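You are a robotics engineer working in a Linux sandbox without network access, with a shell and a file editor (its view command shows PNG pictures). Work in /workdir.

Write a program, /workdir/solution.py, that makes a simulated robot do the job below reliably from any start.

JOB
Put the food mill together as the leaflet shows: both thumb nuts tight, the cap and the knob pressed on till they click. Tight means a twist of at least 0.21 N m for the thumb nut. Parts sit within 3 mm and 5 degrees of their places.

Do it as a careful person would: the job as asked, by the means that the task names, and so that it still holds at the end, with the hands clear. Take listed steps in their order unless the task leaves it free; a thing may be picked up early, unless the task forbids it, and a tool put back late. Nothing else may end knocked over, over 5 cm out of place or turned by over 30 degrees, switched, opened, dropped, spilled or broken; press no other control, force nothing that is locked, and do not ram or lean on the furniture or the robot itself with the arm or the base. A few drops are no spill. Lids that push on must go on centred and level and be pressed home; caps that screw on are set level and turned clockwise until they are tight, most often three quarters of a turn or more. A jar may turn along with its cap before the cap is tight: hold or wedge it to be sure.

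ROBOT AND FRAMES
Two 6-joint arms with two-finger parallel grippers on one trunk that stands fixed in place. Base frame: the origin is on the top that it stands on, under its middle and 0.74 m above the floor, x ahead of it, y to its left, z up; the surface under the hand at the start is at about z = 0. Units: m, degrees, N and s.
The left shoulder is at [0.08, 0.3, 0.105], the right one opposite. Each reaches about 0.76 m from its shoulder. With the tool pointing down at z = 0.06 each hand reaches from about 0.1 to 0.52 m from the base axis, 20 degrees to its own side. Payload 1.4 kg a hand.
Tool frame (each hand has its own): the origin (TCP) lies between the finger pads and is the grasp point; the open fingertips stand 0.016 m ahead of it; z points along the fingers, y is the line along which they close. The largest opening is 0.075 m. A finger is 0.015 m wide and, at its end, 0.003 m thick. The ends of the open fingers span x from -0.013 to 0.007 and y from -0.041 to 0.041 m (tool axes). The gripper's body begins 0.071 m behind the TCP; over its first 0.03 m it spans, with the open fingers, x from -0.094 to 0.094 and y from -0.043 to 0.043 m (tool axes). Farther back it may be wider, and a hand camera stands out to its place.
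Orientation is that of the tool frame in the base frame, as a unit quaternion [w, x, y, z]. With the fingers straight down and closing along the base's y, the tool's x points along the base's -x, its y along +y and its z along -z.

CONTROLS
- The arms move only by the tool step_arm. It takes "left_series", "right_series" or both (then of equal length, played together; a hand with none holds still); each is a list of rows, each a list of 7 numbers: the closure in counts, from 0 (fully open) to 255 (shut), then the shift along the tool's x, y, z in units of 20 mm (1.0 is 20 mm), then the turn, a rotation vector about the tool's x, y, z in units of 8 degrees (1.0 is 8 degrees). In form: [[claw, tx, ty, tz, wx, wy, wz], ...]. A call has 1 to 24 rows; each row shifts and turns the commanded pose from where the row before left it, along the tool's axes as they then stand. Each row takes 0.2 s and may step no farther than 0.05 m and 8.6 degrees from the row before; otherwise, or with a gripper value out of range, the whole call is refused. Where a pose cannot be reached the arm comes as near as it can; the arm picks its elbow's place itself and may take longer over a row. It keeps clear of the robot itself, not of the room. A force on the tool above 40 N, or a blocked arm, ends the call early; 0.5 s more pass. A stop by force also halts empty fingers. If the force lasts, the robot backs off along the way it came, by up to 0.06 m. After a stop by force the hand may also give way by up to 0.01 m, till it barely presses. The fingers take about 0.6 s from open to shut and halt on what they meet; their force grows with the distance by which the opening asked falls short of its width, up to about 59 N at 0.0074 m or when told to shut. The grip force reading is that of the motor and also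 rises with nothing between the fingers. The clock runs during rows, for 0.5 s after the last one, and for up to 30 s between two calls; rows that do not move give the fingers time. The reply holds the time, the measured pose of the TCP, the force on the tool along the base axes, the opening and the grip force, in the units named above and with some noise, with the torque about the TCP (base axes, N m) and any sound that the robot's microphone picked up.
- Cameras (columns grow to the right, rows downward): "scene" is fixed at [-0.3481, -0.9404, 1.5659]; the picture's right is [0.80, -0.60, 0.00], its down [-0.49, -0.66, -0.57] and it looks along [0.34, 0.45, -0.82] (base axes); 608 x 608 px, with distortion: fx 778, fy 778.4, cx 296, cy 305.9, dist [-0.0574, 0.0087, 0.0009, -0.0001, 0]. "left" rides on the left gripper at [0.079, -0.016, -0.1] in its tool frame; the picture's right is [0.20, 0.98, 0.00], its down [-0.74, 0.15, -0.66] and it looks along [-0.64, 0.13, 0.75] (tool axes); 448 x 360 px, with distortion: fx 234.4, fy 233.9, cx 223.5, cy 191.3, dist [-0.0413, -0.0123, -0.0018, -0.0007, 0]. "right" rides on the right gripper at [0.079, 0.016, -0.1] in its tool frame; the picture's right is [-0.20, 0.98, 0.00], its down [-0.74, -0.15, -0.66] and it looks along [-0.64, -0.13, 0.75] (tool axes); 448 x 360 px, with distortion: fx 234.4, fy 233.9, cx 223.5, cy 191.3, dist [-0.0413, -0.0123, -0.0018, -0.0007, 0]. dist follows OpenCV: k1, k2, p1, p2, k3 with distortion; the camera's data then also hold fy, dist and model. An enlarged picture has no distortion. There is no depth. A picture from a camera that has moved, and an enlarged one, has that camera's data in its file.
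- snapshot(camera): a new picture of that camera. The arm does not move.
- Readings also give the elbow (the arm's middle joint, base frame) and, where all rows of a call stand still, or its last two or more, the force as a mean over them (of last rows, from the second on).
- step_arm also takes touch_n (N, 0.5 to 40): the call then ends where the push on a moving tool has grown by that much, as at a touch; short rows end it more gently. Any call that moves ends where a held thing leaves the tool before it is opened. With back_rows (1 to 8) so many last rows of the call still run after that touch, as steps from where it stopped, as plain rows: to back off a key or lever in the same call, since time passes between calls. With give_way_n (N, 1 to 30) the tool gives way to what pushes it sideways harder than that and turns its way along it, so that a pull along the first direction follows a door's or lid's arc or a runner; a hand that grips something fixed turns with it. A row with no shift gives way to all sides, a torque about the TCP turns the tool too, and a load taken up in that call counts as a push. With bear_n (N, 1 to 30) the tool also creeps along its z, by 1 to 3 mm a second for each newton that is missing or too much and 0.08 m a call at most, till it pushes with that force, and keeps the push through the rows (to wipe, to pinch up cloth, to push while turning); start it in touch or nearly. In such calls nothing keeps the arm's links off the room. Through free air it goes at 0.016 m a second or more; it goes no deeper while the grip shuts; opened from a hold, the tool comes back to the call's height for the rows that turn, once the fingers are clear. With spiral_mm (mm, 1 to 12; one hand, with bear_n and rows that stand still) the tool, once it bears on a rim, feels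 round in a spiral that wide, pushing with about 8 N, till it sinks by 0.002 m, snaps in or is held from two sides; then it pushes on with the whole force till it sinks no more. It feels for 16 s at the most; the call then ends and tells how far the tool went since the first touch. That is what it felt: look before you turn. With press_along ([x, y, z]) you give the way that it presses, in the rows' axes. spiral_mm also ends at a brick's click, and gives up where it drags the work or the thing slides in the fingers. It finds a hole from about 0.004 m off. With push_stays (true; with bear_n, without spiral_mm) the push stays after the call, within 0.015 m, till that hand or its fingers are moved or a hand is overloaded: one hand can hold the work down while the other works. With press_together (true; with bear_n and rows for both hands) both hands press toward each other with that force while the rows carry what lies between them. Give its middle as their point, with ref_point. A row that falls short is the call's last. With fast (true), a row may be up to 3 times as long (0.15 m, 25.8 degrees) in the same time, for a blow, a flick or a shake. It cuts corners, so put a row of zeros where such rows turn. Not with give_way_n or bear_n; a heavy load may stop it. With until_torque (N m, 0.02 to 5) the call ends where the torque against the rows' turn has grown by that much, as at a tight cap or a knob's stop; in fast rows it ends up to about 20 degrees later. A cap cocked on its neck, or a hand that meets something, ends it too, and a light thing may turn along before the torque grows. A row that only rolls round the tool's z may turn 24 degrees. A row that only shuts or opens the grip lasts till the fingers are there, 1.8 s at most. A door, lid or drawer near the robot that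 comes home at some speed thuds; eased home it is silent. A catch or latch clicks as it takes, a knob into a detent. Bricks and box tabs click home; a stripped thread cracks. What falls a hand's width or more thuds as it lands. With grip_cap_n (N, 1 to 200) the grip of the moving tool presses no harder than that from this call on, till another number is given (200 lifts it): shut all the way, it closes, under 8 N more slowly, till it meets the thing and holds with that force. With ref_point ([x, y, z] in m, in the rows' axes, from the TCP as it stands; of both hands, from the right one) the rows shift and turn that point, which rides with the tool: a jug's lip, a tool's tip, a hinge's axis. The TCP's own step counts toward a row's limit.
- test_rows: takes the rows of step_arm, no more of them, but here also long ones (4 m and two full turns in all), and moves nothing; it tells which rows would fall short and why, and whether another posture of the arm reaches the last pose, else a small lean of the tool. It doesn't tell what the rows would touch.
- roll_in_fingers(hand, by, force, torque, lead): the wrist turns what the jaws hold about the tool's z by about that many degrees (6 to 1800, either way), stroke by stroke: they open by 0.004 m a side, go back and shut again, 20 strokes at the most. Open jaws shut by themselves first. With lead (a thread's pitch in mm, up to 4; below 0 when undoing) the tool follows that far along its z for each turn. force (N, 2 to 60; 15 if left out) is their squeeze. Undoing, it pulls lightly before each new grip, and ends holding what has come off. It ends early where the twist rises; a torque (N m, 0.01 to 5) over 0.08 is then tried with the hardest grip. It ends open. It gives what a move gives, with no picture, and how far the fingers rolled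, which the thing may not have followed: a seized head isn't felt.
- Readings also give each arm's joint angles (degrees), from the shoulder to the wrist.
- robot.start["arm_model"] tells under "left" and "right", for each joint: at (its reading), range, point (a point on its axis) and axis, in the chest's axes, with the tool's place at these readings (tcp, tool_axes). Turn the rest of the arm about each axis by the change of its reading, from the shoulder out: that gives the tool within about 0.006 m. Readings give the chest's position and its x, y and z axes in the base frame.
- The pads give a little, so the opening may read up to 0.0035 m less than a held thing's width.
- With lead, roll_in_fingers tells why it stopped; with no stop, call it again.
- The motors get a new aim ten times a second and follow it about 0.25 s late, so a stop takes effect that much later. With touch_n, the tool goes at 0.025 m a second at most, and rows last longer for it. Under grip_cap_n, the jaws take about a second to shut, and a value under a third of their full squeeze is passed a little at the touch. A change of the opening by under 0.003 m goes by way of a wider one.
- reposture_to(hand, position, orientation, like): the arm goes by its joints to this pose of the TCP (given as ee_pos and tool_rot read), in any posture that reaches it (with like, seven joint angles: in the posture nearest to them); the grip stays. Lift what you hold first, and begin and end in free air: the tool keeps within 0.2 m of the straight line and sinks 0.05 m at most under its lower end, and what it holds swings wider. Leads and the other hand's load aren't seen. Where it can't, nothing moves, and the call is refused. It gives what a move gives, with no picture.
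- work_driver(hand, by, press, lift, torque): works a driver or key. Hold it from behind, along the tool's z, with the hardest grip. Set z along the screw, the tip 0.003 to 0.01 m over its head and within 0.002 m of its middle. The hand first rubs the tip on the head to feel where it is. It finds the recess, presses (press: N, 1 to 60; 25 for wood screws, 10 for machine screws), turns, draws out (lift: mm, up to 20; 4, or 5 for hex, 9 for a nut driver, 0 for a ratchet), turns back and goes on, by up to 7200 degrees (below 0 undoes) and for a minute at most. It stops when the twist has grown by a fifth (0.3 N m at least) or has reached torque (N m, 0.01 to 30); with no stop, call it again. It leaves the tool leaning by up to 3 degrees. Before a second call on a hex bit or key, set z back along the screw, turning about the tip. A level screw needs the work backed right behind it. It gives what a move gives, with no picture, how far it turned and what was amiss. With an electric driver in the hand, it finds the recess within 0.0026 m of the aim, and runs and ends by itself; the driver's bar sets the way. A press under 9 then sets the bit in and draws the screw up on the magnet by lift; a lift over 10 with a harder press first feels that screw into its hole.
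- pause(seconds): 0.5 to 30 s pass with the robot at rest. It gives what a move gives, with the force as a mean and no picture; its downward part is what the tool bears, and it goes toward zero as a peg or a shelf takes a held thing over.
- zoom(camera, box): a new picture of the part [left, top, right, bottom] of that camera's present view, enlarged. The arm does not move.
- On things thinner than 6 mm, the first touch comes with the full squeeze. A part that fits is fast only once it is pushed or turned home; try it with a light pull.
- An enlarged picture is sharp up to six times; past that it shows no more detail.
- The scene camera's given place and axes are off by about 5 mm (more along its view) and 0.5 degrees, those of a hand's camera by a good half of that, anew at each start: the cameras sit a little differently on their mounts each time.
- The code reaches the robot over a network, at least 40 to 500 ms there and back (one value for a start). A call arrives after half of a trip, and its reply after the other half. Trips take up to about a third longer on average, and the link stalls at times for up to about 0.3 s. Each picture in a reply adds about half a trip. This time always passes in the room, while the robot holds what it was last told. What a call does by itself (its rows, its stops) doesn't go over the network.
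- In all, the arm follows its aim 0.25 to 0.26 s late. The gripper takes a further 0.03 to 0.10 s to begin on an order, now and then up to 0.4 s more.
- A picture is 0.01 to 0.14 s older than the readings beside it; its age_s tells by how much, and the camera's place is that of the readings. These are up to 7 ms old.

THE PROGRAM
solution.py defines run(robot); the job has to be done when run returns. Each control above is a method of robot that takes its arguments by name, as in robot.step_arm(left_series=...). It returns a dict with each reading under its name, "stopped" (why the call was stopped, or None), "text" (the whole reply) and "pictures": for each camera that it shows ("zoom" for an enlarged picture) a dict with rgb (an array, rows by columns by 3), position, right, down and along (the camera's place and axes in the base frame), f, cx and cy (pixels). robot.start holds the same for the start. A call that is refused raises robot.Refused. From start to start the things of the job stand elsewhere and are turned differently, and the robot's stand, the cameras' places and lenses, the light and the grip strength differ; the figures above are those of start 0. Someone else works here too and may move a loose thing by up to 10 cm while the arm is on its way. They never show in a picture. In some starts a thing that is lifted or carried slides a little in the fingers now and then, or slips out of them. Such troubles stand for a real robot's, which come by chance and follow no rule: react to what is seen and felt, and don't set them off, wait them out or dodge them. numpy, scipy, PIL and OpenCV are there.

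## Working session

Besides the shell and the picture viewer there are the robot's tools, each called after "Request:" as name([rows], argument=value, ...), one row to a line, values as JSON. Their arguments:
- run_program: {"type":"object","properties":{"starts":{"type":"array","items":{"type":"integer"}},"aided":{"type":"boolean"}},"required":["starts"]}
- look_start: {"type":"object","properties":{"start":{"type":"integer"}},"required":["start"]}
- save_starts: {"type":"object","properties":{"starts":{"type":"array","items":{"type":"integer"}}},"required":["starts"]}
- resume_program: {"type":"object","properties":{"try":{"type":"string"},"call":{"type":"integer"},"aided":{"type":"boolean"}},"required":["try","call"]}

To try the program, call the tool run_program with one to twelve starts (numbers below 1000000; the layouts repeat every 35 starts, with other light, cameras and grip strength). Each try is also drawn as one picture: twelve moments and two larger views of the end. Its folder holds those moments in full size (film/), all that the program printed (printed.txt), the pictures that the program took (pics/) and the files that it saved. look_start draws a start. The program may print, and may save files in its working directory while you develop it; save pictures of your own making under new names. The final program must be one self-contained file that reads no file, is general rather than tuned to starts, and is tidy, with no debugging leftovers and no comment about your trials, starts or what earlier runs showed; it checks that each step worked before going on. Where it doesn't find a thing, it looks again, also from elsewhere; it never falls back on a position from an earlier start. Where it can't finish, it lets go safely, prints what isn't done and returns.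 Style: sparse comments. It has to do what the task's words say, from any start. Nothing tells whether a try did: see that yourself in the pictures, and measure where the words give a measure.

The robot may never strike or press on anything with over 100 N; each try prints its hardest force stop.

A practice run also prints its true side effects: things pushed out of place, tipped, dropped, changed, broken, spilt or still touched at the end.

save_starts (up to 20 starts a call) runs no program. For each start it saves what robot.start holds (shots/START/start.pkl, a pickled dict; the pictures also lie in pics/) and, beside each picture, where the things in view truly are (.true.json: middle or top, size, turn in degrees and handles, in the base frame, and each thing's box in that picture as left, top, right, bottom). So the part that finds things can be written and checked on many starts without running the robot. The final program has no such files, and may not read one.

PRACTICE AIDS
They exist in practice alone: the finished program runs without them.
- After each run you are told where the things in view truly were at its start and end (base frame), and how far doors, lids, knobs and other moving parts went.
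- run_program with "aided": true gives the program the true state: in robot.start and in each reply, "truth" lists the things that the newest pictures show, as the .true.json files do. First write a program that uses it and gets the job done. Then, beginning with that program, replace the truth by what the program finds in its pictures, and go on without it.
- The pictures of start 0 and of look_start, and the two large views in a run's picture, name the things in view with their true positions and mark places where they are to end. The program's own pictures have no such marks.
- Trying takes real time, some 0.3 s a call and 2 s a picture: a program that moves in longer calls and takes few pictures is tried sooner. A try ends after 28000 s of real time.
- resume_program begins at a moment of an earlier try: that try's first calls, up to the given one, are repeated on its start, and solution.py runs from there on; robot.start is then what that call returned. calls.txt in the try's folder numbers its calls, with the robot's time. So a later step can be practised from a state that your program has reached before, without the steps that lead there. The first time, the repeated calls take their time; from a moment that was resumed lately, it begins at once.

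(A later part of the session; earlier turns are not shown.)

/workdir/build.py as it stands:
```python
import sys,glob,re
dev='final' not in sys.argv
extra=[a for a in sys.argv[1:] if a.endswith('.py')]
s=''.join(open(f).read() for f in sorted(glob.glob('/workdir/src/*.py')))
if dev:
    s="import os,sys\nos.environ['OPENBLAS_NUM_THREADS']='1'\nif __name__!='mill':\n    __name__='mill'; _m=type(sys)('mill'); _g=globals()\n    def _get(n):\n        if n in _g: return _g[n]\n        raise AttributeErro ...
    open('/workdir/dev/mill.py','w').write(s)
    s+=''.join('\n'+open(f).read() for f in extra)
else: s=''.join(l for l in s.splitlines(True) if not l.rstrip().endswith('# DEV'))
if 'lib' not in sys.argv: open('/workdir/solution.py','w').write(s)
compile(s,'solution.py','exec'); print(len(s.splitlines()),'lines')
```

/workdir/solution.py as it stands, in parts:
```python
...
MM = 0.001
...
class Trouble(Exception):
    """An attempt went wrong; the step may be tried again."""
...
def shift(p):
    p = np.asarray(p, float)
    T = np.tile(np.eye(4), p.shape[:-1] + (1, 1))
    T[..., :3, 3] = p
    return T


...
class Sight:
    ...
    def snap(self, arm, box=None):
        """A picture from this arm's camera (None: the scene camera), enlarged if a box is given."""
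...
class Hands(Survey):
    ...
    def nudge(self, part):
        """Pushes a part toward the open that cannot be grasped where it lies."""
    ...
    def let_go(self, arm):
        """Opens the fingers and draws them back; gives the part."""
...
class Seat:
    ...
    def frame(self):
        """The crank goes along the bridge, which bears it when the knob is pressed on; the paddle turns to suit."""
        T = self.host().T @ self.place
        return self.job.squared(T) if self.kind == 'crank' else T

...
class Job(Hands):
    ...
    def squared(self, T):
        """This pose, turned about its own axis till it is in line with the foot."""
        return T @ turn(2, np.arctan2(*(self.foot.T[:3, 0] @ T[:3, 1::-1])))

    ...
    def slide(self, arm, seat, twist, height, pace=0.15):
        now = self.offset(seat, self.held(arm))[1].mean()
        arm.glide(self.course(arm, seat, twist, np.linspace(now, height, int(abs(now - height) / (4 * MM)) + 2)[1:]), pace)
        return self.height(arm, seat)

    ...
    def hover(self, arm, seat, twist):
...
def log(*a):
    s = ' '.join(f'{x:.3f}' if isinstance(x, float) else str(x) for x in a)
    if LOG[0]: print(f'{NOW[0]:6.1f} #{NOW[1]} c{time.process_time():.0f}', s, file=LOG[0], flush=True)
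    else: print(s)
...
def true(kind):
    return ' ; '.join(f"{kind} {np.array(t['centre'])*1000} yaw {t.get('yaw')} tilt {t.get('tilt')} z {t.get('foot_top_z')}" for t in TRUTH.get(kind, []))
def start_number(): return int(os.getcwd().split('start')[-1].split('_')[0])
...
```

```bash
cd /workdir; cat src/85_hands.py
```

```text
# ---------------------------------------------------------------- picking up and putting down

STANDS = 0.01       # the height of the stands on which bridge and crank lie ready


def travel_time(arm, q):
    return abs((q - arm.q) * [1.5, 1, 1, 1, 1, 0.7]).max(-1)


Plan = namedtuple('Plan', 'cost arm start grip grasp goal final')


class Hands(Survey):
    """Takes parts up and puts them down."""

    def __init__(self, robot):
        super().__init__(robot)
        self.mounted, self.origin, self.last_seen, self.shunned = [], None, {}, []
        self.afloat = 0.0       # how far over the ground the arm's errors make the part last measured seem

    def stack(self):
        return [self.foot] + self.mounted

    def on_stack(self, part):
        x, y, z = abs(move(inv(self.foot.T), part.middle))
        return x < 0.125 and y < 0.08 and z > FOOT_TOP * MM

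    def close_ups(self, point, radius, count=2, slope=40):
        """Whole and enlarged views of a place, from so many sides."""
        wholes, zooms = [], []
        for arm in sorted(self.arms, key=lambda arm: abs(norm((point - arm.base)[:2]) - 0.15)):
            if len(zooms) < count and arm not in self.loads and self.park(self.other(arm)):
                space = self.space(arm)
                q, cameras = self.outlooks(arm, space, point, 0.15 + radius, 0.34 + radius, radius + 0.02)
                rays = cameras[:, :3, 3] - point
                costs = travel_time(arm, q) + 5 * norm(rays, axis=1) + 2 * abs(angle(rays, UP) - slope * DEG)
                for _ in range(min(len(q), count + 3)):
                    crowded = sum(6 * np.maximum(slope * DEG - angle(rays, v.T[:3, 3] - point), 0) for v in zooms)
                    k = (costs + crowded).argmin()
                    costs[k] += 100
                    if len(zooms) < count and self.go(arm, q[k], space):
                        wholes.append(self.tint(self.snap(arm)))
                        zooms += [self.tint(view) for view in [self.zoom(arm, point, radius + 0.025)] if view]
        return wholes, zooms

    def register(self, views):
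        """Shifts each camera till the mill is where it sees it."""
        for view in views:
            shifts = lattice(6 * MM, 0.75 * MM) @ view.T[:3, :3].T
            carry([view], inv(best_step(self.stack(), [view], self.standing(), shifts, MM)))

    def set_on_ground(self, part, views):
        """Depth is what the pictures tell least well; the ground under the part helps."""
        up, dots = UP * np.sign(part.T[2, 2]), part.mesh.dots(4 * MM)
        if angle(part.T[:3, 2], up) < 5 * DEG:
            carry([part], spin(np.cross(part.T[:3, 2], up), part.middle))
        P = move(part.T, dots)
        gaps = np.array([(P[:, 2] - edge(self.floor, np.ones((5, 5))).ravel()[cells(P)]).min() for edge in (cv2.dilate, cv2.erode)])
        gap = np.clip(0, *(gaps - STANDS * (part.kind in ('bridge', 'crank') and gaps[0] > 4 * MM)))
        ray = np.mean([unit(view.T[:3, 3] - part.middle) for view in views], axis=0)
        log('ground', gaps / MM) if abs(gap) > 3 * MM else None  # DEV
        drop = 0.4 * gap * (abs(gap) < 7 * MM)
        carry([part], shift(-drop * ray / ray[2]))
        self.afloat = np.clip(gap - MM, 0, 8 * MM) * (gap < 12 * MM)

    def inspect(self, part, least=0.45):
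        """Measures the part from close by. Gives whether it is there, and the pictures of its surroundings."""
        mark(self, 'inspect', part)  # DEV
        others, poses, lying = self.standing([part]), [part.T], not self.on_stack(part)
        wholes, views = self.close_ups(part.middle, part.mesh.radius, *((2, 40) if lying else (3, 30)))
        self.carve(wholes)
        if not views:
            return False, wholes
        for view in views:
            view.unknown = view.flags
        if lying:
            attitudes = np.vstack([way[3] for way in LOOKS[part.kind][1]])
            if part.mesh.radius > 0.04:
                attitudes = turn(2, degrees(-12, 13, 2)) @ pose(part.T[:3, :3], [0, 0, 0])
            poses += [T for _, T in self.guesses(part.kind, attitudes, move(part.T, part.mesh.heart)[:2], views)]
        else:
            self.register(views)
            poses.append(best_step([part], views, others, lattice(9 * MM, 1.5 * MM, np.arange(-6, 13, 2) * MM), 1.5 * MM, caution=0.3) @ part.T)
        found, likeness = self.recognise(part.kind, poses, views, others)
        if 0.3 < likeness < 0.62 and (part.mesh.radius < 0.065 or part.kind in self.last_seen):
            rival, better = self.scan(part.kind, views, others, found.middle, part.mesh.radius / 2 + 0.01, 6)
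            if better > max(likeness + 0.05, 0.55):
                found, likeness = rival, better
        log('inspect', part.kind, float(likeness), found.middle, (found.middle - part.middle) / MM, float(angle(found.T[:3, 2], UP) / DEG))  # DEV
        keep_fit(views, [found], others, 'inspect')  # DEV
        if likeness < least - 0.07 * (not lying):
            return False, wholes
        part.T, self.afloat = found.T, 0.0
        if lying:
            self.set_on_ground(part, views)
        return True, wholes

    def look_around(self, kind, views, place):
        """Searches the ground for what is missing: near this place, or else everywhere."""
        spots = self.spots()
        spots = spots if place is None else spots[norm(spots[:, :2] - place[:2], axis=1) < 0.14]
        self.ceiling = 0.07
        try:
            for arm in self.arms:
                if len(spots) and norm(spots - arm.base, axis=1).min() < 0.35 and self.park(self.other(arm)):
                    views += self.tour(arm, spots, 9 if place is None else 4, [v.T for v in views])
        finally:
            self.ceiling = 0.0
        self.take_stock(views, place)

    def look_closely(self, kind, views, place):
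        """Searches all that stands around this place for a fallen part."""
        place = np.r_[place[:2], 0.07 if norm((place - self.foot.middle)[:2]) < 0.1 else 0.02]
        wholes, zooms = self.close_ups(place, 0.1, 5, 30)
        views += wholes
        self.register([view for view in zooms if Outline(view, self.foot, self.standing()).share > 0.2])
        if zooms:
            found, likeness = self.scan(kind, zooms, self.standing(), place, 0.135)
            self.parts += [found] * int(likeness > 0.4)

    def locate(self, kind, choose, least):
        """A loose part of this kind, freshly measured; None if it is nowhere to be found. choose ranks several."""
        views, done = [], 0
        for _ in range(12):
            spare = [b for b in self.parts if b.kind == kind and b not in self.mounted]
            if spare and (done > 2 or kind not in dict(self.missing()) or kind not in self.last_seen):
                part = min(spare, key=choose)
                there, wholes = self.inspect(part, least)
                if there:
                    return part
                self.parts.remove(part)
                self.last_seen.setdefault(kind, part.middle)
                views += wholes
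            place = self.last_seen.get(kind, self.foot.middle)
            nearby = [(self.look_around, place), (self.look_closely, self.foot.middle)]
            searches = nearby[::-1 if norm((place - self.foot.middle)[:2]) < 0.1 else 1] + [(self.look_around, None)]
            searches += [(self.look_closely, place), *nearby, (self.look_around, None)]
            if done == len(searches):
                break
            look, where = searches[done]
            mark(self, look.__name__, kind, where)  # DEV
            look(kind, views, where)
            done += 1
            log('searched', kind, look.__name__, len(views), self.missing())  # DEV
        return None

    def spaces(self, part):
        return [Space(self.heights([part]), arm, self.other(arm), self.other(arm).parked) for arm in self.arms]

    def resting_places(self, part, space):
        """Free places on level ground, by turns handy for one arm and for both."""
        points = part.mesh.points
        base = norm(points[points[:, 2] < 2 * MM, :2] - part.mesh.middle[:2], axis=1).max()
        free = (space.heights < self.floor + MM) & ((self.unseen < self.floor + MM) | self.shadow([part]))
        room = sum(cv2.distanceTransform(np.uint8(free & (abs(self.floor - z) < MM)), cv2.DIST_L2, 5) * CELL
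                   for z in (0, BOARD_TOP * MM))
        fits = np.argwhere(room[::5, ::5] > min(base, 0.05) + 0.014) * 5
        spots = np.c_[CORNER + CELL * fits, self.floor[tuple(fits.T)]]
        reach = np.array([norm(spots[:, :2] - arm.base[:2], axis=1) for arm in self.arms])
        costs = (0.5 * norm(spots - part.middle, axis=1) + (reach.min(0) < 0.17) - 4 * np.minimum(room[tuple(fits.T)] - base, 0.04)
                 + 0.2 * (abs(move(inv(self.foot.T), spots)[:, :2]) < [0.18, 0.13]).all(1))
        chosen = []
        for handiness in [abs(reach - 0.3).min(0), abs(reach - 0.3).sum(0), abs(reach - 0.3).sum(0)] * 4:
            if np.isfinite(costs).any():
                chosen.append(spots[(costs + handiness).argmin()])
                costs[norm(spots - chosen[-1], axis=1) < 0.06] = np.inf
        return chosen

    def drops(self, grip, spot, space):
        """Per yaw and tip: the pose in which to let go of a part at this place. Also the tips, and which poses are free."""
        mesh, tips = SHAPES[grip.kind], np.outer(np.arange(0, RIGHTING[grip.kind] + 1, 9), [1, -1]).ravel()[1:]
        tips = tips if grip.kind in ('bowl', 'hopper') else np.r_[tips, 90, -90, 180]
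        poses = shift(spot) @ each(ROUND, turn(grip.hinge, tips * DEG)) @ shift(-mesh.middle)
        poses = rise(spot[2] - move(poses, mesh.points)[..., 2].min(1)) @ poses
        return poses, np.tile(abs(tips), len(ROUND)), space.over(poses, mesh.dots(7 * MM), 6 * MM) > -MM

    def takes(self, part, grip, spaces):
        """Per arm, equivalent pose and grasp: the cost of taking the part. Grasps like those that failed cost more."""
        starts, bold = rise(-self.afloat) @ equivalents(part), spaces if self.squeeze is None else self.spaces(part)
        costs = np.array([rate(b, grip, starts, self.clearance(part), 12, b is not s and s) for b, s in zip(bold, spaces)])
        for arm, tool in self.shunned:
            apart = norm(rotvec(inv(tool) @ each(starts, grip.grasps)), axis=1).reshape(len(starts), -1)
            costs[self.arms.index(arm)] += 5 * np.maximum(1 - apart / (40 * DEG), 0)
        return costs + grip.costs

    def cheapest(self, part, grip, takes, gives, goals, final):
        total = takes.min(1) + gives.min(1)
        a, n = np.unravel_index(total.argmin(), total.shape)
        start, goal = equivalents(part)[takes[a, :, n].argmin()], goals[gives[a, :, n].argmin()]
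        return Plan(total[a, n] if final else 0.6 * total[a, n] + 5, self.arms[a], start, grip, grip.grasps[n], goal, final)

    def transfers(self, part, grip, spaces, gives):
        """Plans to set the part down where it can be gripped anew. gives: per arm and grasp, the cost of seating it."""
        main, takes, plans = GRIPS[part.kind], self.takes(part, grip, spaces), []
        usable = takes.min((0, 1)) < takes.min() + 12
        folds = (SYMMETRIES[part.kind][:, 2, 2] > 0).sum()
        for spot in self.resting_places(part, spaces[0]) if usable.any() else []:
            poses, tips, free = self.drops(grip, spot, spaces[0])
            onward = np.array([rate(space, main, poses[tips == 0]) for space in spaces]) + main.costs + gives[:, None]
            onward = np.tile(onward.min((0, 2)).reshape(folds, -1).min(0), folds).repeat(len(tips) // len(ROUND))
            extra = np.where(tips < 90, onward + tips / 6, 15 + tips / 6 + 20 * (part.T[2, 2] > -0.3))
            k = free & np.isfinite(extra)
            if k.any():
                puts = np.array([rate(space, grip.only(usable), poses[k]) for space in spaces]) + extra[k, None]
                plans.append(self.cheapest(part, grip.only(usable), takes[..., usable], puts, poses[k], False))
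                if plans[-1].cost < 0.6 * takes.min() + 12:
                    break
        return plans

    def plan(self, part, seat, scatter):
        """How to take the part, and whether it goes to its seat or first to a rest. Without a seat, it goes to a rest."""
        mark(self, 'plan', part, seat, scatter)  # DEV
        main, self.squeeze = GRIPS[part.kind], None
        spaces, gives, plans = self.spaces(part), np.tile(main.seat_costs, (2, 1, 1)), []
        takes = self.takes(part, main, spaces)
        if takes.min() > 8 or scatter > 1:
            self.squeeze = part.middle
            takes = self.takes(part, main, spaces)
        if seat:
            gives = gives + [rate(s, main, each(seat.frame(), seat.turns), seat.travel, seat.lean) for s in spaces]
            gives += scatter * rng.random(gives.shape)
            plans.append(self.cheapest(part, main, takes, gives, seat.turns, True))
            log('direct', part.kind, float(plans[0].cost), plans[0].arm.name, float(takes.min()), float(gives.min()))  # DEV
        for grip in [main] + [grip for grip in MAKESHIFTS if grip.kind == part.kind]:
            if all(plan.cost > (12 if grip is main else 17) for plan in plans):
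                plans += self.transfers(part, grip, spaces, gives.min(1))
        plan = min((plan for plan in plans if np.isfinite(plan.cost)), key=lambda plan: plan.cost, default=None)
        if plan is None:  # DEV
            log('no plan'); return None  # DEV
        log('plan', part.kind, float(plan.cost), plan.arm.name, plan.final, 'pitch', float(angle(plan.grasp[:3, 2], -UP) / DEG), plan.grip.costs is not main.costs, self.squeeze)  # DEV
        return plan

    def clearance(self, part):
        """How far the part has to be raised before it can be moved sideways."""
        if not self.on_stack(part):
            return 0.012
        P = move(part.T, part.mesh.dots(4 * MM))
        return max((cv2.dilate(stamp(self.floor, self.stack()), np.ones((9, 9))).ravel()[cells(P)] - P[:, 2]).max(), 0) + 0.012

    def follow(self, arm, tools, pivots=None, hinge=None, pace=0.3, **options):
        """Goes through these tool poses, leaning outward where the arm has to."""
        hinges = None if hinge is None else np.tile(hinge, (len(tools), 1))
        q, _ = arm.lean(tools, tools[:, :3, 3] if pivots is None else pivots, 30, hinges)
        if np.isnan(q).any():
            raise Trouble('a pose is out of reach')
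        return arm.glide(q, pace, **options)

    def back_off(self, arm, distance=0.045):
        back = -arm.tool()[:3, 2]
        for way in (back, unit(back + UP), UP):
            tools = shift(np.outer(np.linspace(0, distance, 6)[1:], way)) @ arm.tool()
            q, leans = arm.lean(tools, tools[:, :3, 3], 30)
            if np.isfinite(leans).all():
                return arm.glide(q, 0.4)
        raise Trouble(f'the {arm.name} hand cannot draw back')

    def lift(self, arm, height):
        self.follow(arm, rise(np.linspace(0, height, 9)[1:]) @ arm.tool(), pace=0.35)

    def opening(self, arm, part, tool):
        """As wide as there is room to open the fingers around the part."""
        space = self.space(arm, [part])
        for width in np.linspace(part.grip.opening, part.grip.narrow, 4):
            if space.over(rise(2 * MM)[None] @ tool, arm.hand(width).dots(9 * MM), 2 * MM)[0] > 0:
                break
        return width

    def take_away(self, part):
        """Notes that the ground is bare where the part lay, but for the stands that some lie on."""
        under = self.shadow([part])
        self.unseen[under] = np.minimum(self.unseen, self.floor + STANDS * (part.kind in ('bridge', 'crank')))[under]
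        self.parts.remove(part)

    def approach(self, arm, tool, what):
        """Brings the hand to a little behind this pose."""
        behind = tool @ rise(-0.045)
        q, lean = arm.lean(behind[None], behind[None, :3, 3], 22)
        if not np.isfinite(lean[0]) or not self.go(arm, q[0]):
            raise Trouble(f'there is no free way to the {what}')

    def own_view(self, arm, part):
        view = part.mesh.radius < 0.06 and self.zoom(arm, part.middle, part.mesh.radius + 0.02) or self.snap(arm)
        view.screens = []
        return view

    def pick(self, plan, part):
        arm, grasp, others = plan.arm, plan.grasp, self.standing([part])
        part.T, part.grip = plan.start, plan.grip
        self.shunned.append((arm, part.T @ grasp))
        self.park(self.other(arm))
        arm.grip(self.opening(arm, part, part.T @ grasp))
        self.approach(arm, part.T @ grasp, part.kind)
        view, before = self.tint(self.own_view(arm, part)), part.T
        carry([part], best_step([part], [view], others, lattice(7 * MM, MM), 1.3 * MM))
        find_spin(part, [view], 0)
        freedoms = [loose([part], part.middle, [2, 2, 0.3], [0.1, 0.1, 1.5]), depth_free(view, part.middle)]
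        align([(view, part)], freedoms, (2.5, 1.2), others)
        likeness = self.likeness(part, [view], others)
        log('pregrasp', part.kind, float(likeness), (part.T - before)[:3, 3] / MM, freedoms[1].x / MM)  # DEV
        keep_fit([view], [part], others, 'pregrasp')  # DEV
        if likeness < 0.28:
            part.T = before
            if Outline(view, part, others).share > 0.35:
                raise Trouble(f'the {part.kind} is no longer where it was')
        tool = part.T @ grasp
        way = np.linspace(arm.q, arm.solve(tool), 4)[1:]
        if np.isnan(way).any() or self.space(arm).from_robot(way).min() < 0.045 and not arm.allows(way):
            raise Trouble(f'the arm cannot get at the {part.kind} this way')
        self.follow(arm, tool @ rise(-np.linspace(0.035, 0.008, 4)))
        arm.settle(tool @ rise(-0.008), sideways=1.5 * MM, height=3 * MM, tries=1)
        for tries in (3, 1, 1, 1, 1, 1):
            arm.settle(tool, sideways=MM, height=0.9 * MM, tries=tries)
            if norm((arm.tool() - tool)[:3, 3]) < 2 * MM or arm.strain() > 0.013:
                break
        log('at grasp', (arm.tool() - tool)[:3, 3] / MM, arm.force)  # DEV
        if norm((arm.tool() - tool)[:3, 3]) > 4 * MM:
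            self.back_off(arm)
            raise Trouble(f'the fingers are blocked at the {part.kind}')
        arm.grip(0, grip_cap_n=200)
        log('gripped', arm.width / MM, (arm.tool() - tool)[:3, 3] / MM)  # DEV
        if not part.grip.holds(arm.width):
            arm.grip(self.opening(arm, part, tool))
            self.back_off(arm)
            raise Trouble(f'the fingers missed the {part.kind}')
        height, self.origin = self.clearance(part), self.origin if self.on_stack(part) else part.T
        self.take_away(part)
        self.last_seen.pop(part.kind, None)
        # The jaws centre the part and square it; it can only be off in the plane of the pads.
        off = inv(arm.tool()) @ tool
        hold = shift(off[:3, 3] * [1, 0, 1]) @ turn(1, rotvec(off)[1]) @ inv(grasp)
        self.loads[arm] = Body(part.mesh, hold, part.kind, part.grip)
        self.lift(arm, height)
        if height < 0.03:
            self.back_off(arm, 0.025)
        self.check_hold(arm)

    def pushes(self, arm, part):
        """Ways to push the part along the ground with the tips of the shut fingers: the cost, and the tool's poses."""
        spaces, P = self.spaces(part), move(part.T, part.mesh.dots(4 * MM))
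        space, wary, plate = spaces[self.arms.index(arm)], self.space(arm), arm.pedestal()[:2]
        attitudes = each(ROUND, each(DOWN @ turn(1, degrees(0, 76, 5)), ROUND)) @ rise(-0.016)
        middle = np.r_[part.middle[:2], self.floor.ravel()[cells(part.middle)] + 0.011]
        for way in ROUND[:, :3, 0]:
            steps = shift(np.outer(np.linspace(0, 0.048, 5), way))
            goal = Body(part.mesh, steps[-1] @ part.T, part.kind)
            gain = to_segment(goal.middle, *plate) - to_segment(part.middle, *plate)
            if gain < -2 * MM or space.over(steps[1:3], P, 0).min() < -0.008:
                continue
            tools = shift(middle + way * (((P - middle) @ way).min() - 0.011)) @ attitudes
            for room, step in [(wary, steps[0])] + [(space, step) for step in steps[1:]]:
                tools = tools[room.clear(arm.solve(step @ tools), 2 * MM, 0, under=MM, shyness=MM)]
            behind = tools @ rise(-0.045)
            tools = tools[wary.clear(arm.lean(behind, behind[:, :3, 3], 20)[0], 2 * MM, 0, under=MM)]
            if len(tools):
                merits = np.minimum(space.from_robot(arm.solve(tools), 0), 0.02) + 0.01 * abs(tools[:, :3, 1] @ way)
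                merits += np.minimum(space.over(steps[3] @ tools, arm.hand(0).dots(9 * MM), 6 * MM), 0.006)
                cost = min(self.takes(goal, GRIPS[part.kind], spaces).min(), 20) - 200 * gain - 300 * merits.max()
                yield cost, steps @ tools[merits.argmax()]

    def nudge(self, part):
        """Pushes a part toward the open that cannot be grasped where it lies."""
        mark(self, 'nudge', part)  # DEV
        arm = min(self.arms, key=lambda arm: norm(arm.base - part.middle))
        self.park(self.other(arm))
        arm.grip(0)
        pushes = [] if self.on_stack(part) else list(self.pushes(arm, part))
        if not pushes:
            raise Trouble(f'there is no way to grasp the {part.kind}')
        tools = min(pushes, key=lambda push: push[0] + 3 * rng.random())[1]
        log('nudge', part.middle, tools[0, :3, 3], tools[-1, :3, 3], tools[0, :3, 2])  # DEV
        self.approach(arm, tools[0], part.kind)
        self.follow(arm, tools[0] @ rise(-np.linspace(0.035, 0, 5)))
        arm.settle(tools[0], sideways=2 * MM, height=2 * MM, tries=2)
        self.follow(arm, tools[1:], pace=0.15)
        log('nudged', (arm.tool() - tools[-1])[:3, 3] / MM, arm.force)  # DEV
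        self.take_away(part)
        self.parts.append(part)
        carry([part], tools[3] @ inv(tools[0]))
        self.back_off(arm)

    def fetch(self, part, seat, scatter):
        """Takes the part up and gives the plan; None if, so far, the part has only been brought to a better place."""
        plan = self.plan(part, seat, scatter)
        if plan is None:
            return self.nudge(part)
        self.pick(plan, part)
        return plan if plan.final else self.put_down(plan.arm, plan.goal)

    def held(self, arm):
        load = self.loads[arm]
        return Body(load.mesh, arm.tool() @ load.T, load.kind, load.grip)

    def let_go(self, arm):
        """Opens the fingers and draws them back; gives the part."""
        part = self.held(arm)
        arm.relax()
        arm.grip(self.opening(arm, part, arm.tool()))
        del self.loads[arm]
        self.parts.append(part)
        self.back_off(arm)
        return part

    def find_in_hand(self, arm, part, views, others):
        """Finds how the part has slid and tipped between the pads; gives the freedom that it has there."""
        if not part.grip.holds(arm.width):
            raise Slip(f'the {part.kind} has slipped out of the fingers')
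        pivot, axes, thin = arm.tool()[:3, 3], arm.tool()[:3, :3], part.grip.width < 5 * MM
        tips = degrees(-27, 28, 3) if part.mesh.radius < 0.06 else degrees(-12, 12.1, 1)
        before, found = part.T, []

        def freedom():
            return loose([part], pivot, [2, 1 + thin, 2], [1 + 2 * thin, 3, 1 + 2 * thin], axes)

        for reach, step, wider, caution in ((8, 1, 1, 1), (28, 2, 1.6, 0.15)):
            part.T, shifts = before, lattice(reach * MM, step * MM, [-MM, 0, MM]) @ axes[:, [0, 2, 1]].T
            motions = np.array([spin(wider * tip * axes[:, 1], pivot) for tip in tips])
            carry([part], best_step([part], views, others, shifts, (0.6 + 0.7 * step) * MM, motions, caution))
            find_spin(part, views, 24 * (part.kind == 'paddle' or part.kind == 'hopper' and len(views) > 1))
            fit = agreement(align([(view, part) for view in views], [freedom()], (3, 1.5), others, count=100))
            found.append((fit - 0.08 * bool(found), part.T))
            if fit > 0.7:
                break
        log('  held', [round(f, 2) for f, _ in found]) if len(found) > 1 else None  # DEV
        part.T = max(found, key=lambda f: f[0])[1]
        return freedom()

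    def check_hold(self, arm):
        mark(self, 'check_hold', arm)  # DEV
        part, others = self.held(arm), self.standing()
        if part.grip.askew and part.grip.holds(arm.width):
            return
        view, before = self.own_view(arm, part), part.T
        freedoms = [self.find_in_hand(arm, part, [view], others), depth_free(view, part.middle)]
        fit = agreement(align([(view, part)], freedoms, (1.8, 1), others, count=150))
        log('in hand', part.kind, float(fit), 'moved', (part.T - before)[:3, 3] / MM, rotvec(inv(arm.tool()) @ part.T @ inv(before) @ arm.tool()) / DEG, freedoms[1].x / MM)  # DEV
        keep_fit([view], [part], others, 'hand')  # DEV
        if fit > 0.35:
            self.loads[arm].T = inv(arm.tool()) @ part.T

    def put_down(self, arm, goal):
        load = self.loads[arm]
        above = rise(0.03) @ goal @ inv(load.T)
        q, lean = arm.lean(above[None], above[None, :3, 3], 20)
        if not np.isfinite(lean[0]) or not self.go(arm, q[0]):
            raise Trouble(f'there is no free way to put the {load.kind} down')
        self.check_hold(arm)
        self.follow(arm, rise(np.linspace(0.02, 0.005, 3)) @ goal @ inv(load.T))
        arm.settle(goal @ inv(load.T), sideways=3 * MM, height=MM, tries=3)
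        self.let_go(arm)

    def lay_aside(self, arm):
        """Puts the held part back where it lay, or else in a free place."""
        part, space, goals, costs = self.held(arm), self.space(arm), [self.origin[None]], [[0]]
        for rank, spot in enumerate(self.resting_places(part, space)):
            poses, tips, free = self.drops(part.grip, spot, space)
            goals, costs = goals + [poses[free]], costs + [1 + 10 * rank + tips[free]]
        goals = np.vstack(goals)[np.argsort(np.concatenate(costs))]
        q = arm.solve(goals @ inv(self.loads[arm].T))
        for goal in goals[space.clear(q, 2 * MM, under=-2 * MM)][:6]:
            try:
                return self.put_down(arm, goal)
            except Slip:
                raise
            except Trouble:
                if arm not in self.loads:
                    return
        raise Trouble(f'there is no place to put the {part.kind} down')
```

```bash
cd /workdir; cat dev/hooks.py; cat dev/lg.sh; ls dev; cat /tmp/ed.py
```

```text
import pickle, time, sys, glob
from PIL import Image
np.set_printoptions(precision=3, suppress=True, linewidth=190)
LOG = [None]; NOW = [0.0, 0]
def log(*a):
    s = ' '.join(f'{x:.3f}' if isinstance(x, float) else str(x) for x in a)
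    if LOG[0]: print(f'{NOW[0]:6.1f} #{NOW[1]} c{time.process_time():.0f}', s, file=LOG[0], flush=True)
    else: print(s)
def draw(view, bodies, scale=1, others=()):
    im = cv2.resize(view.rgb, None, fx=scale, fy=scale, interpolation=cv2.INTER_CUBIC); im = np.uint8(255 * (im / 255) ** 0.7)
    for b in bodies:
        o = Outline(view, b, others, 900)
        for u in np.round((o.u + 0.5) * scale - 0.5).astype(int): im[u[1], u[0]] = (0, 255, 255)
    return im
def sheet(ims, cols, out, scale=1):
    h, w = max(i.shape[0] for i in ims), max(i.shape[1] for i in ims)
    ims = [np.pad(i, ((0, h - i.shape[0]), (0, w - i.shape[1]), (0, 0))) for i in ims]; ims += [ims[0] * 0] * (-len(ims) % cols)
    a = np.vstack([np.hstack(ims[i:i + cols]) for i in range(0, len(ims), cols)])
    Image.fromarray(cv2.resize(a, None, fx=scale, fy=scale, interpolation=cv2.INTER_AREA)).save(out)
class Fake:
    def __init__(s, start): s.start = start
VIEWS = []
def keep_view(v): v.n = NOW[1]
class Tape:
    """Records every reply, so that a try can be replayed offline."""
    def __init__(s, robot):
        s.r, s.start, s.Refused = robot, robot.start, robot.Refused
        s.f = open('tape.pkl', 'wb'); pickle.dump(dict(robot.start), s.f); LOG[0] = open('log.txt', 'w'); MARKS[0] = open('marks.pkl', 'wb')
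    def __getattr__(s, name):
        def call(**a):
            NOW[1] += 1
            t0 = time.time()
            try: r = getattr(s.r, name)(**a)
            except s.r.Refused as e:
                pickle.dump((name, a, str(e)), s.f); log('REFUSED', name, str(e)); raise
            d = dict(r); d['pictures'] = {k: {x: y for x, y in p.items() if x != 'rgb'} for k, p in r.get('pictures', {}).items()}
            d['wall'] = time.time() - t0; note_truth(r)
            pickle.dump((name, a, d), s.f); s.f.flush(); NOW[0] = r.get('time_s', NOW[0])
            if r.get('stopped'): log('stopped:', r['stopped'])
            return r
        return call
class Replay:
    class Refused(Exception): pass
    def __init__(s, run, strict=True):
        s.dir = f'/workdir/runs/{run}'; f = open(s.dir + '/tape.pkl', 'rb'); s.start = pickle.load(f); s.calls = []; s.strict = strict; NOW[1] = 0
        while True:
            try: s.calls.append(pickle.load(f))
            except Exception: break
    def reply(s, k):
        name, a, d = s.calls[k - 1]
        if isinstance(d, str): raise s.Refused(d)
        files = [f for f in sorted(glob.glob(f'{s.dir}/pics/*.png'), key=lambda f: int(f.split('/')[-1].split('_')[0])) if '/000_' not in f]
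        n = sum(len(c[2]['pictures']) for c in s.calls[:k - 1] if not isinstance(c[2], str))
        d = dict(d); d['pictures'] = {c: dict(p, rgb=np.array(Image.open(files[n]).convert('RGB'))) for c, p in d['pictures'].items()}
        return d
    def __getattr__(s, name):
        def call(**a):
            NOW[1] += 1
            if NOW[1] > len(s.calls) or s.calls[NOW[1] - 1][0] != name: raise EOFError(f'tape ends or diverges at {NOW[1]}')
            r = s.reply(NOW[1]); NOW[0] = r.get('time_s', NOW[0]); return r
        return call
def load_views(run):
    """All pictures of a taped try as views of a fresh Sight."""
    R = Replay(run); S = Survey(R); V = []
    for k, (name, a, d) in enumerate(R.calls):
        if isinstance(d, str): continue
        if name in ('snapshot', 'zoom'):
            NOW[1] = k; V.append(S.snap({x.name: x for x in S.arms}.get(a['camera']), a.get('box')))
        else: S.report(d)
    return S, V, R
KINDS = dict(zip(['catch bowl','spacer tube','mill hopper','sieve disc','mill paddle','thrust bush','mill bridge','mill crank','thumb nut','spindle cap','crank knob'], 'bowl tube hopper sieve paddle bush bridge crank nut cap knob'.split()))
def truth(s):
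    import json
    T = []
    for c in ('scene', 'left', 'right'):
        for t in json.load(open(f'/workdir/shots/{s}/pics/000_{c}.true.json'))['things']:
            if t['name'] in KINDS and not any(t['name'] == u['name'] and t['centre'] == u['centre'] for u in T): T.append(dict(t, kind=KINDS[t['name']]))
    return T
def dump(S, name, *extra):
    r = S.robot; S.robot = None; S.pools = {}
    for a in S.arms: a.robot = None
    pickle.dump((S, *extra), open(name, 'wb')); S.robot = r
    for a in S.arms: a.robot = r
def heights_picture(S):
    h = stamp(S.clutter, S.standing()); im = cv2.applyColorMap(np.uint8(np.clip(np.sqrt(h / 0.2), 0, 1) * 255), cv2.COLORMAP_TURBO)[..., ::-1]
    return np.ascontiguousarray(im[160:560, 50:950][::-1, ::-1])
def flags_picture(v):
    im = v.rgb // 3
    for f, c in ((FOREIGN, (90, 90, 160)), (GROUND, (0, 90, 0)), (DARK, (0, 0, 0)), (PALE, (255, 255, 255)), (RED, (255, 0, 0)), (TAN, (255, 200, 0))): im[v.flags & f > 0] = c
    return im
def keep_fit(views, bodies, others, name):
    if LOG[0] and views:
        os.makedirs('fits', exist_ok=True)
        sheet([draw(v, bodies, 1 if v.arm else 0.735, others) for v in views], 3, f'fits/{NOW[1]:04d}_{name}_{bodies[-1].kind}.jpg')
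def checkpoint(S, name, *extra):
    if LOG[0]:
        hands = [a.hands for a in S.arms]
        for a in S.arms: a.hands = {}
        pools = S.pools; dump(S, f'cp_{NOW[1] + BASE[0]:04d}_{name}.pkl', *extra); S.pools = pools
        for a, h in zip(S.arms, hands): a.hands = h
BASE = [0]
def restore(robot, pattern):
    f = sorted(glob.glob('/workdir/runs/' + pattern))[-1]; S, *extra = pickle.load(open(f, 'rb')); BASE[0] = int(f.split('cp_')[1][:4])
    S.robot = robot
    for a in S.arms: a.robot = robot
    for b in S.parts + list(S.loads.values()): b.mesh = SHAPES[b.kind]
    S.last_seen, S.shunned = getattr(S, 'last_seen', {}), getattr(S, 'shunned', [])
    for b in S.loads.values(): b.grip = getattr(b, 'grip', None) or GRIPS[b.kind]
    return (S, *extra)
TRUTH = {}
def note_truth(r):
    seen = {}
    for t in r.get('truth') or []:
        seen.setdefault(KINDS.get(t['name'], t['name']), []).append(t)
    TRUTH.update(seen)
def true(kind):
    return ' ; '.join(f"{kind} {np.array(t['centre'])*1000} yaw {t.get('yaw')} tilt {t.get('tilt')} z {t.get('foot_top_z')}" for t in TRUTH.get(kind, []))
def start_number(): return int(os.getcwd().split('start')[-1].split('_')[0])
def light(S):
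    """Small copy of what changes."""
    b = lambda x: (x.kind, x.T.copy())
    return dict(arms=[{k: copy.deepcopy(getattr(a, k)) for k in ('reading', 'width', 'aim', 'claw', 'adrift', 'force', 'moment')} for a in S.arms], foot=S.foot.T.copy(), home=S.home,
                parts=[b(x) for x in S.parts], mounted=[S.parts.index(x) for x in S.mounted], loads={a.name: b(x) for a, x in S.loads.items()}, grips={a.name: [g.costs is x.grip.costs or (g.kind, g.width, g.opening, g.hinge) == (x.kind, x.grip.width, x.grip.opening, x.grip.hinge) for g in ALLGRIPS].index(True) for a, x in S.loads.items()}, last_seen=dict(S.last_seen), shunned=[(a.name, T) for a, T in S.shunned], squeeze=S.squeeze, origin=S.origin, rng=rng.bit_generator.state)
def mark(S, name, *args):
    if MARKS[0]:
        code = lambda x: ('arm', x.name) if isinstance(x, Arm) else ('part', S.parts.index(x)) if isinstance(x, Body) and x in S.parts else ('body', x.kind, x.T.copy()) if isinstance(x, Body) else ('seat', len(S.mounted) - (x.kind == 'nut' and len(S.mounted) > 8 and S.mounted[-1].kind == 'nut' and np.allclose(x.place[0, 3], STEPS[len(S.mounted) - 1][2] * MM))) if isinstance(x, Seat) else ('raw', x)
        pickle.dump((NOW[1], name, light(S), [code(x) for x in args]), MARKS[0]); MARKS[0].flush()
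def marks(run):
    f, out = open(f'/workdir/runs/{run}/marks.pkl', 'rb'), []
    while True:
        try: out.append(pickle.load(f))
        except Exception: return out
def goto(run, m, cache={}):
    """The job as it was at a mark, on a replay of the tape."""
    n, name, L, args = m
    cp = [f for f in sorted(glob.glob(f'/workdir/runs/{run}/cp_*')) if int(f.split('cp_')[1][:4]) <= n and '_step' in f][-1]
    if cp not in cache:
        R = cache.get(run) or Replay(run); cache.clear(); cache[run] = R; cache[cp] = restore(R, cp.split('runs/')[1])[0]
    S = cache[cp]; BASE[0] = 0; NOW[1] = n; arms = {a.name: a for a in S.arms}
    for a, d in zip(S.arms, L['arms']): a.__dict__.update(copy.deepcopy(d))
    S.foot.T, S.home, S.origin = L['foot'].copy(), L['home'], L['origin']; S.parts = [Body(SHAPES[k], T.copy(), k) for k, T in L['parts']]
    S.mounted = [S.parts[i] for i in L['mounted']]; S.loads = {arms[a]: Body(SHAPES[k], T.copy(), k) for a, (k, T) in L['loads'].items()}; rng.bit_generator.state = L['rng']
    for a, b in S.loads.items(): b.grip = ALLGRIPS[L['grips'][a.name]] if 'grips' in L else GRIPS[b.kind]
    S.last_seen, S.shunned, S.squeeze = dict(L.get('last_seen', {})), [(arms[a], T) for a, T in L.get('shunned', [])], L.get('squeeze')
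    return S, [arms[x[1]] if x[0] == 'arm' else S.parts[x[1]] if x[0] == 'part' else Body(SHAPES[x[1]], x[2].copy(), x[1], ([b.grip for b in S.loads.values()] + [GRIPS[x[1]]])[0]) if x[0] == 'body' else Seat(S, *STEPS[x[1]]) if x[0] == 'seat' else x[1] for x in args]
def views_between(S, a, b):
    """The pictures of calls a+1..b."""
    R, out = S.robot, []
    for k in range(a + 1, min(b, len(R.calls)) + 1):
        name, args, d = R.calls[k - 1]
        if isinstance(d, str): continue
        if name in ('snapshot', 'zoom'):
            NOW[1] = k - 1; out.append(S.snap({x.name: x for x in S.arms}.get(args['camera']), args.get('box'))); out[-1].zoomed = name == 'zoom'
        else: S.report(d)
    return out
MARKS = [None]
ALLGRIPS = list(GRIPS.values()) + MAKESHIFTS
Arm.rows = 0
Job.afloat = 0.0
#!/bin/bash
# lg.sh RUN [from-pattern] [grep -v pattern]
sed -n "/${2:-=== step 0}/,\$p" /workdir/runs/$1/log.txt | grep -v "  blot\|^  File\|^    \|Traceback\|direct \|${3:-XXXX}" | sed -E 's/ c[0-9]+ / /; s/ foot \[.*//; s/([0-9]\.[0-9][0-9])[0-9]+/\1/g; s/ +/ /g; s/\[ /[/g' | cut -c1-${W:-150}
__pycache__
ba.py
bench.py
calls.py
close.pkl
dry.py
ex.py
fitfinger.py
fitshape.py
hooks.py
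kin.py
lg.py
lg.sh
mill.py
nutx.py
off_cal.py
off_search.py
par.pkl
plot.py
run_a.py
run_b.py
run_cal.py
run_drop.py
run_n.py
run_self.py
run_self2.py
run_self3.py
shapes.py
stack.py
tl.py
vis.py

def sub(p,*pairs):
    p='/workdir/src/'+p; s=open(p).read()
    for a,b in pairs:
        assert a in s,(p,a); s=s.replace(a,b)
    open(p,'w').write(s)
def cut(p,a,b,new):
    p='/workdir/src/'+p; s=open(p).read(); i=s.index(a); j=s.index(b,i) if b else len(s); open(p,'w').write(s[:i]+new+s[j:])
```

```bash
cd /workdir; cat > dev/run_inj.py <<'EOF'
_fetch, _insert, _do = Job.fetch, Job.insert, Job.do
NUDGED, INJ = set(), []
def fetch(self, part, seat, scatter):
    if seat is None and part.kind not in NUDGED:
        NUDGED.add(part.kind)
        log('TRUE before', true(part.kind))
        self.squeeze = part.middle
        self.nudge(part)
        self.snap(None)
        log('TRUE after', true(part.kind))
        return
    return _fetch(self, part, seat, scatter)
def insert(self, arm, seat, twist):
    if seat.kind == 'bowl' and not INJ:
        INJ.append(1)
        self.hover(arm, seat, twist)
        off = shift([0, 0.018 * (1 if start_number() % 2 else -1), 0])
        self.slide(arm, seat, off @ twist, seat.travel + 4 * MM)
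        self.slide(arm, seat, off @ twist, seat.travel - MM)
        part = self.let_go(arm)
        part.T = self.squared(seat.frame() @ twist)
        self.mounted.append(part)
        return part
    return _insert(self, arm, seat, twist)
def do(self, seat):
    if len(self.mounted) >= 4: raise Trouble('test ends')
    _do(self, seat)
Job.fetch, Job.insert, Job.do = fetch, insert, do
EOF
cp solution.py /tmp/sol_dev_pre026.py; python build.py dev/run_inj.py
```

```text
2814 lines
```

Request:
run_program(starts=[155,157,116,118], aided=true)

```text
start 155: the program ran to its end; ended at 840 s after 471 calls; force stops 0; side effects: none; picture: runs/026_start155/film.png
truly, at the start (base frame, m): catch bowl middle [0.379, -0.508, 0.039], turned 93.0 degrees; spacer tube middle [0.272, -0.447, 0.064], turned -90.0 degrees; spacer tube middle [0.207, -0.447, 0.064], turned -90.0 degrees; mill hopper middle [0.38, 0.023, 0.046], turned -90.0 degrees; sieve disc middle [0.22, -0.074, 0.028], turned 87.0 degrees; mill paddle middle [0.132, 0.067, 0.045], turned 79.0 degrees; thrust bush middle [0.131, -0.598, 0.011], turned -89.0 degrees; mill bridge middle [0.412, -0.262, 0.031], turned -90.0 degrees; mill crank middle [0.393, -0.637, 0.042], turned 0.0 degrees; thumb nut middle [0.264, -0.735, 0.009], turned 171.0 degrees; spindle cap middle [0.38, -0.71, 0.009], turned 10.0 degrees; crank knob middle [0.23, -0.708, 0.015], turned -55.0 degrees; red napkin middle [0.353, 0.262, 0.035]; blue tea towel middle [0.407, 0.294, 0.019]; linen basket middle [0.427, 0.273, 0.033], turned 0.0 degrees; green dish cloth middle [0.489, 0.277, 0.032]
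truly, at the end (base frame, m): catch bowl middle [0.257, -0.262, 0.051], turned -121.0 degrees; spacer tube middle [0.257, -0.16, 0.076], turned -20.0 degrees; spacer tube middle [0.257, -0.364, 0.076], turned -71.0 degrees; mill hopper middle [0.257, -0.261, 0.098], turned -90.0 degrees; sieve disc middle [0.22, -0.074, 0.028], turned 87.0 degrees; mill paddle middle [0.132, 0.067, 0.045], turned 79.0 degrees; thrust bush middle [0.131, -0.598, 0.011], turned -89.0 degrees; mill bridge middle [0.412, -0.262, 0.031], turned -90.0 degrees; mill crank middle [0.393, -0.637, 0.042], turned 0.0 degrees; thumb nut middle [0.264, -0.735, 0.009], turned 171.0 degrees; thumb nut middle [0.121, -0.031, 0.009], turned 150.0 degrees; spindle cap middle [0.38, -0.71, 0.009], turned 10.0 degrees; crank knob middle [0.23, -0.708, 0.015], turned -55.0 degrees; mill foot middle [0.257, -0.262, 0.085], turned -90.0 degrees; mill board middle [0.322, -0.262, 0.016], turned -90.0 degrees; red napkin middle [0.353, 0.262, 0.035]
Not done: test ends. Parts still to be put on: sieve, paddle, bush, bridge, nut, nut, crank, knob, cap.

start 157: the program ran to its end; ended at 764 s after 498 calls; force stops 0; side effects: none; picture: runs/026_start157/film.png
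truly, at the start (base frame, m): catch bowl middle [0.392, -0.507, 0.039], turned -90.0 degrees; spacer tube middle [0.272, -0.447, 0.064], turned -90.0 degrees; spacer tube middle [0.207, -0.447, 0.064], turned -90.0 degrees; mill hopper middle [0.38, 0.023, 0.046], turned -90.0 degrees; sieve disc middle [0.232, -0.057, 0.028], turned -90.0 degrees; mill paddle middle [0.182, 0.078, 0.059], turned -10.0 degrees; thrust bush middle [0.353, -0.7, 0.014], turned -39.0 degrees; mill bridge middle [0.412, -0.262, 0.031], turned -90.0 degrees; mill crank middle [0.393, -0.637, 0.042], turned 0.0 degrees; thumb nut middle [0.154, -0.529, 0.012], turned -15.0 degrees; thumb nut middle [0.146, -0.25, 0.009], turned 121.0 degrees; spindle cap middle [0.143, -0.316, 0.009], turned 170.0 degrees; crank knob middle [0.134, -0.614, 0.021], turned 157.0 degrees; blue tea towel middle [0.407, 0.294, 0.019]; red napkin middle [0.353, 0.262, 0.035]; linen basket middle [0.427, 0.273, 0.033], turned 0.0 degrees
truly, at the end (base frame, m): catch bowl middle [0.257, -0.262, 0.051], turned 55.0 degrees; spacer tube middle [0.258, -0.16, 0.076], turned -28.0 degrees; spacer tube middle [0.258, -0.364, 0.076], turned -53.0 degrees; mill hopper middle [0.258, -0.262, 0.098], turned -90.0 degrees; sieve disc middle [0.232, -0.057, 0.028], turned -90.0 degrees; mill paddle middle [0.182, 0.078, 0.059], turned -10.0 degrees; thrust bush middle [0.353, -0.7, 0.014], turned -39.0 degrees; mill bridge middle [0.412, -0.262, 0.031], turned -90.0 degrees; mill crank middle [0.393, -0.637, 0.042], turned 0.0 degrees; thumb nut middle [0.154, -0.529, 0.012], turned -15.0 degrees; thumb nut middle [0.15, -0.207, 0.009], turned 125.0 degrees; spindle cap middle [0.242, -0.537, 0.025], turned -171.0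 degrees; crank knob middle [0.134, -0.614, 0.021], turned 157.0 degrees; mill foot middle [0.257, -0.262, 0.085], turned -90.0 degrees; mill board middle [0.322, -0.262, 0.016], turned -90.0 degrees; red napkin middle [0.353, 0.262, 0.035]
Not done: test ends. Parts still to be put on: sieve, paddle, bush, bridge, nut, nut, crank, knob, cap.

start 116: the program ran to its end; ended at 918 s after 477 calls; force stops 0; side effects: none; picture: runs/026_start116/film.png
truly, at the start (base frame, m): catch bowl middle [0.392, -0.507, 0.039], turned -90.0 degrees; spacer tube middle [0.272, -0.447, 0.064], turned -90.0 degrees; spacer tube middle [0.207, -0.447, 0.064], turned -90.0 degrees; mill hopper middle [0.38, 0.023, 0.046], turned -90.0 degrees; sieve disc middle [0.195, -0.05, 0.028], turned 28.0 degrees; mill paddle middle [0.178, 0.077, 0.059], turned 10.0 degrees; thrust bush middle [0.147, -0.596, 0.014], turned -84.0 degrees; mill bridge middle [0.412, -0.262, 0.031], turned -90.0 degrees; mill crank middle [0.393, -0.637, 0.042], turned 0.0 degrees; thumb nut middle [0.381, -0.734, 0.009], turned 91.0 degrees; thumb nut middle [0.142, -0.501, 0.009], turned 92.0 degrees; spindle cap middle [0.132, -0.351, 0.009], turned -170.0 degrees; crank knob middle [0.32, -0.699, 0.021], turned -17.0 degrees; blue tea towel middle [0.407, 0.294, 0.019]; red napkin middle [0.353, 0.262, 0.035]; linen basket middle [0.427, 0.273, 0.033], turned 0.0 degrees
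truly, at the end (base frame, m): catch bowl middle [0.258, -0.263, 0.051], turned 43.0 degrees; spacer tube middle [0.258, -0.162, 0.076], turned -35.0 degrees; spacer tube middle [0.257, -0.365, 0.076], turned -74.0 degrees; mill hopper middle [0.257, -0.263, 0.098], turned -90.0 degrees; sieve disc middle [0.195, -0.05, 0.028], turned 28.0 degrees; mill paddle middle [0.178, 0.077, 0.059], turned 10.0 degrees; thrust bush middle [0.147, -0.596, 0.014], turned -84.0 degrees; mill bridge middle [0.412, -0.262, 0.031], turned -90.0 degrees; mill crank middle [0.393, -0.637, 0.042], turned 0.0 degrees; thumb nut middle [0.381, -0.734, 0.009], turned 91.0 degrees; thumb nut middle [0.142, -0.501, 0.009], turned 92.0 degrees; spindle cap middle [0.24, -0.535, 0.025], turned 45.0 degrees; crank knob middle [0.32, -0.699, 0.021], turned -17.0 degrees; mill foot middle [0.257, -0.263, 0.085], turned -90.0 degrees; red napkin middle [0.353, 0.262, 0.035]; mill board middle [0.322, -0.262, 0.016], turned -90.0 degrees
Not done: test ends. Parts still to be put on: sieve, paddle, bush, bridge, nut, nut, crank, knob, cap.

start 118: the program ran to its end; ended at 709 s after 462 calls; force stops 0; side effects: none; picture: runs/026_start118/film.png
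truly, at the start (base frame, m): catch bowl middle [0.392, -0.257, 0.039], turned -90.0 degrees; spacer tube middle [0.207, -0.197, 0.064], turned -90.0 degrees; mill hopper middle [0.38, 0.273, 0.046], turned -90.0 degrees; sieve disc middle [0.197, 0.195, 0.028], turned -55.0 degrees; mill paddle middle [0.207, 0.374, 0.059], turned 14.0 degrees; thrust bush middle [0.367, -0.442, 0.014], turned 24.0 degrees; mill bridge middle [0.412, -0.012, 0.031], turned -90.0 degrees; mill crank middle [0.393, -0.387, 0.042], turned 0.0 degrees; thumb nut middle [0.439, -0.437, 0.012], turned -135.0 degrees; thumb nut middle [0.152, 0.004, 0.009], turned -74.0 degrees; spindle cap middle [0.133, -0.332, 0.009], turned 23.0 degrees; crank knob middle [0.306, -0.475, 0.021], turned -178.0 degrees; yellow t-shirt middle [0.608, -0.34, 0.039]; shirt basket middle [0.599, -0.35, 0.033], turned -90.0 degrees; red napkin middle [0.353, 0.512, 0.035]; linen basket middle [0.427, 0.523, 0.033], turned 0.0 degrees
truly, at the end (base frame, m): catch bowl middle [0.257, -0.012, 0.051], turned -37.0 degrees; spacer tube middle [0.258, 0.09, 0.076], turned -60.0 degrees; spacer tube middle [0.258, -0.114, 0.076], turned -62.0 degrees; mill hopper middle [0.257, -0.012, 0.098], turned -90.0 degrees; sieve disc middle [0.197, 0.195, 0.028], turned -55.0 degrees; mill paddle middle [0.207, 0.374, 0.059], turned 14.0 degrees; thrust bush middle [0.367, -0.442, 0.014], turned 24.0 degrees; mill bridge middle [0.412, -0.012, 0.031], turned -90.0 degrees; mill crank middle [0.393, -0.387, 0.042], turned 0.0 degrees; thumb nut middle [0.438, -0.437, 0.012], turned -132.0 degrees; thumb nut middle [0.142, -0.035, 0.009], turned -75.0 degrees; spindle cap middle [0.133, -0.332, 0.009], turned 23.0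 degrees; crank knob middle [0.306, -0.475, 0.021], turned -178.0 degrees; red napkin middle [0.353, 0.512, 0.035]; blue tea towel middle [0.407, 0.544, 0.019]; linen basket middle [0.427, 0.523, 0.033], turned 0.0 degrees
Not done: test ends. Parts still to be put on: sieve, paddle, bush, bridge, nut, nut, crank, knob, cap.
```

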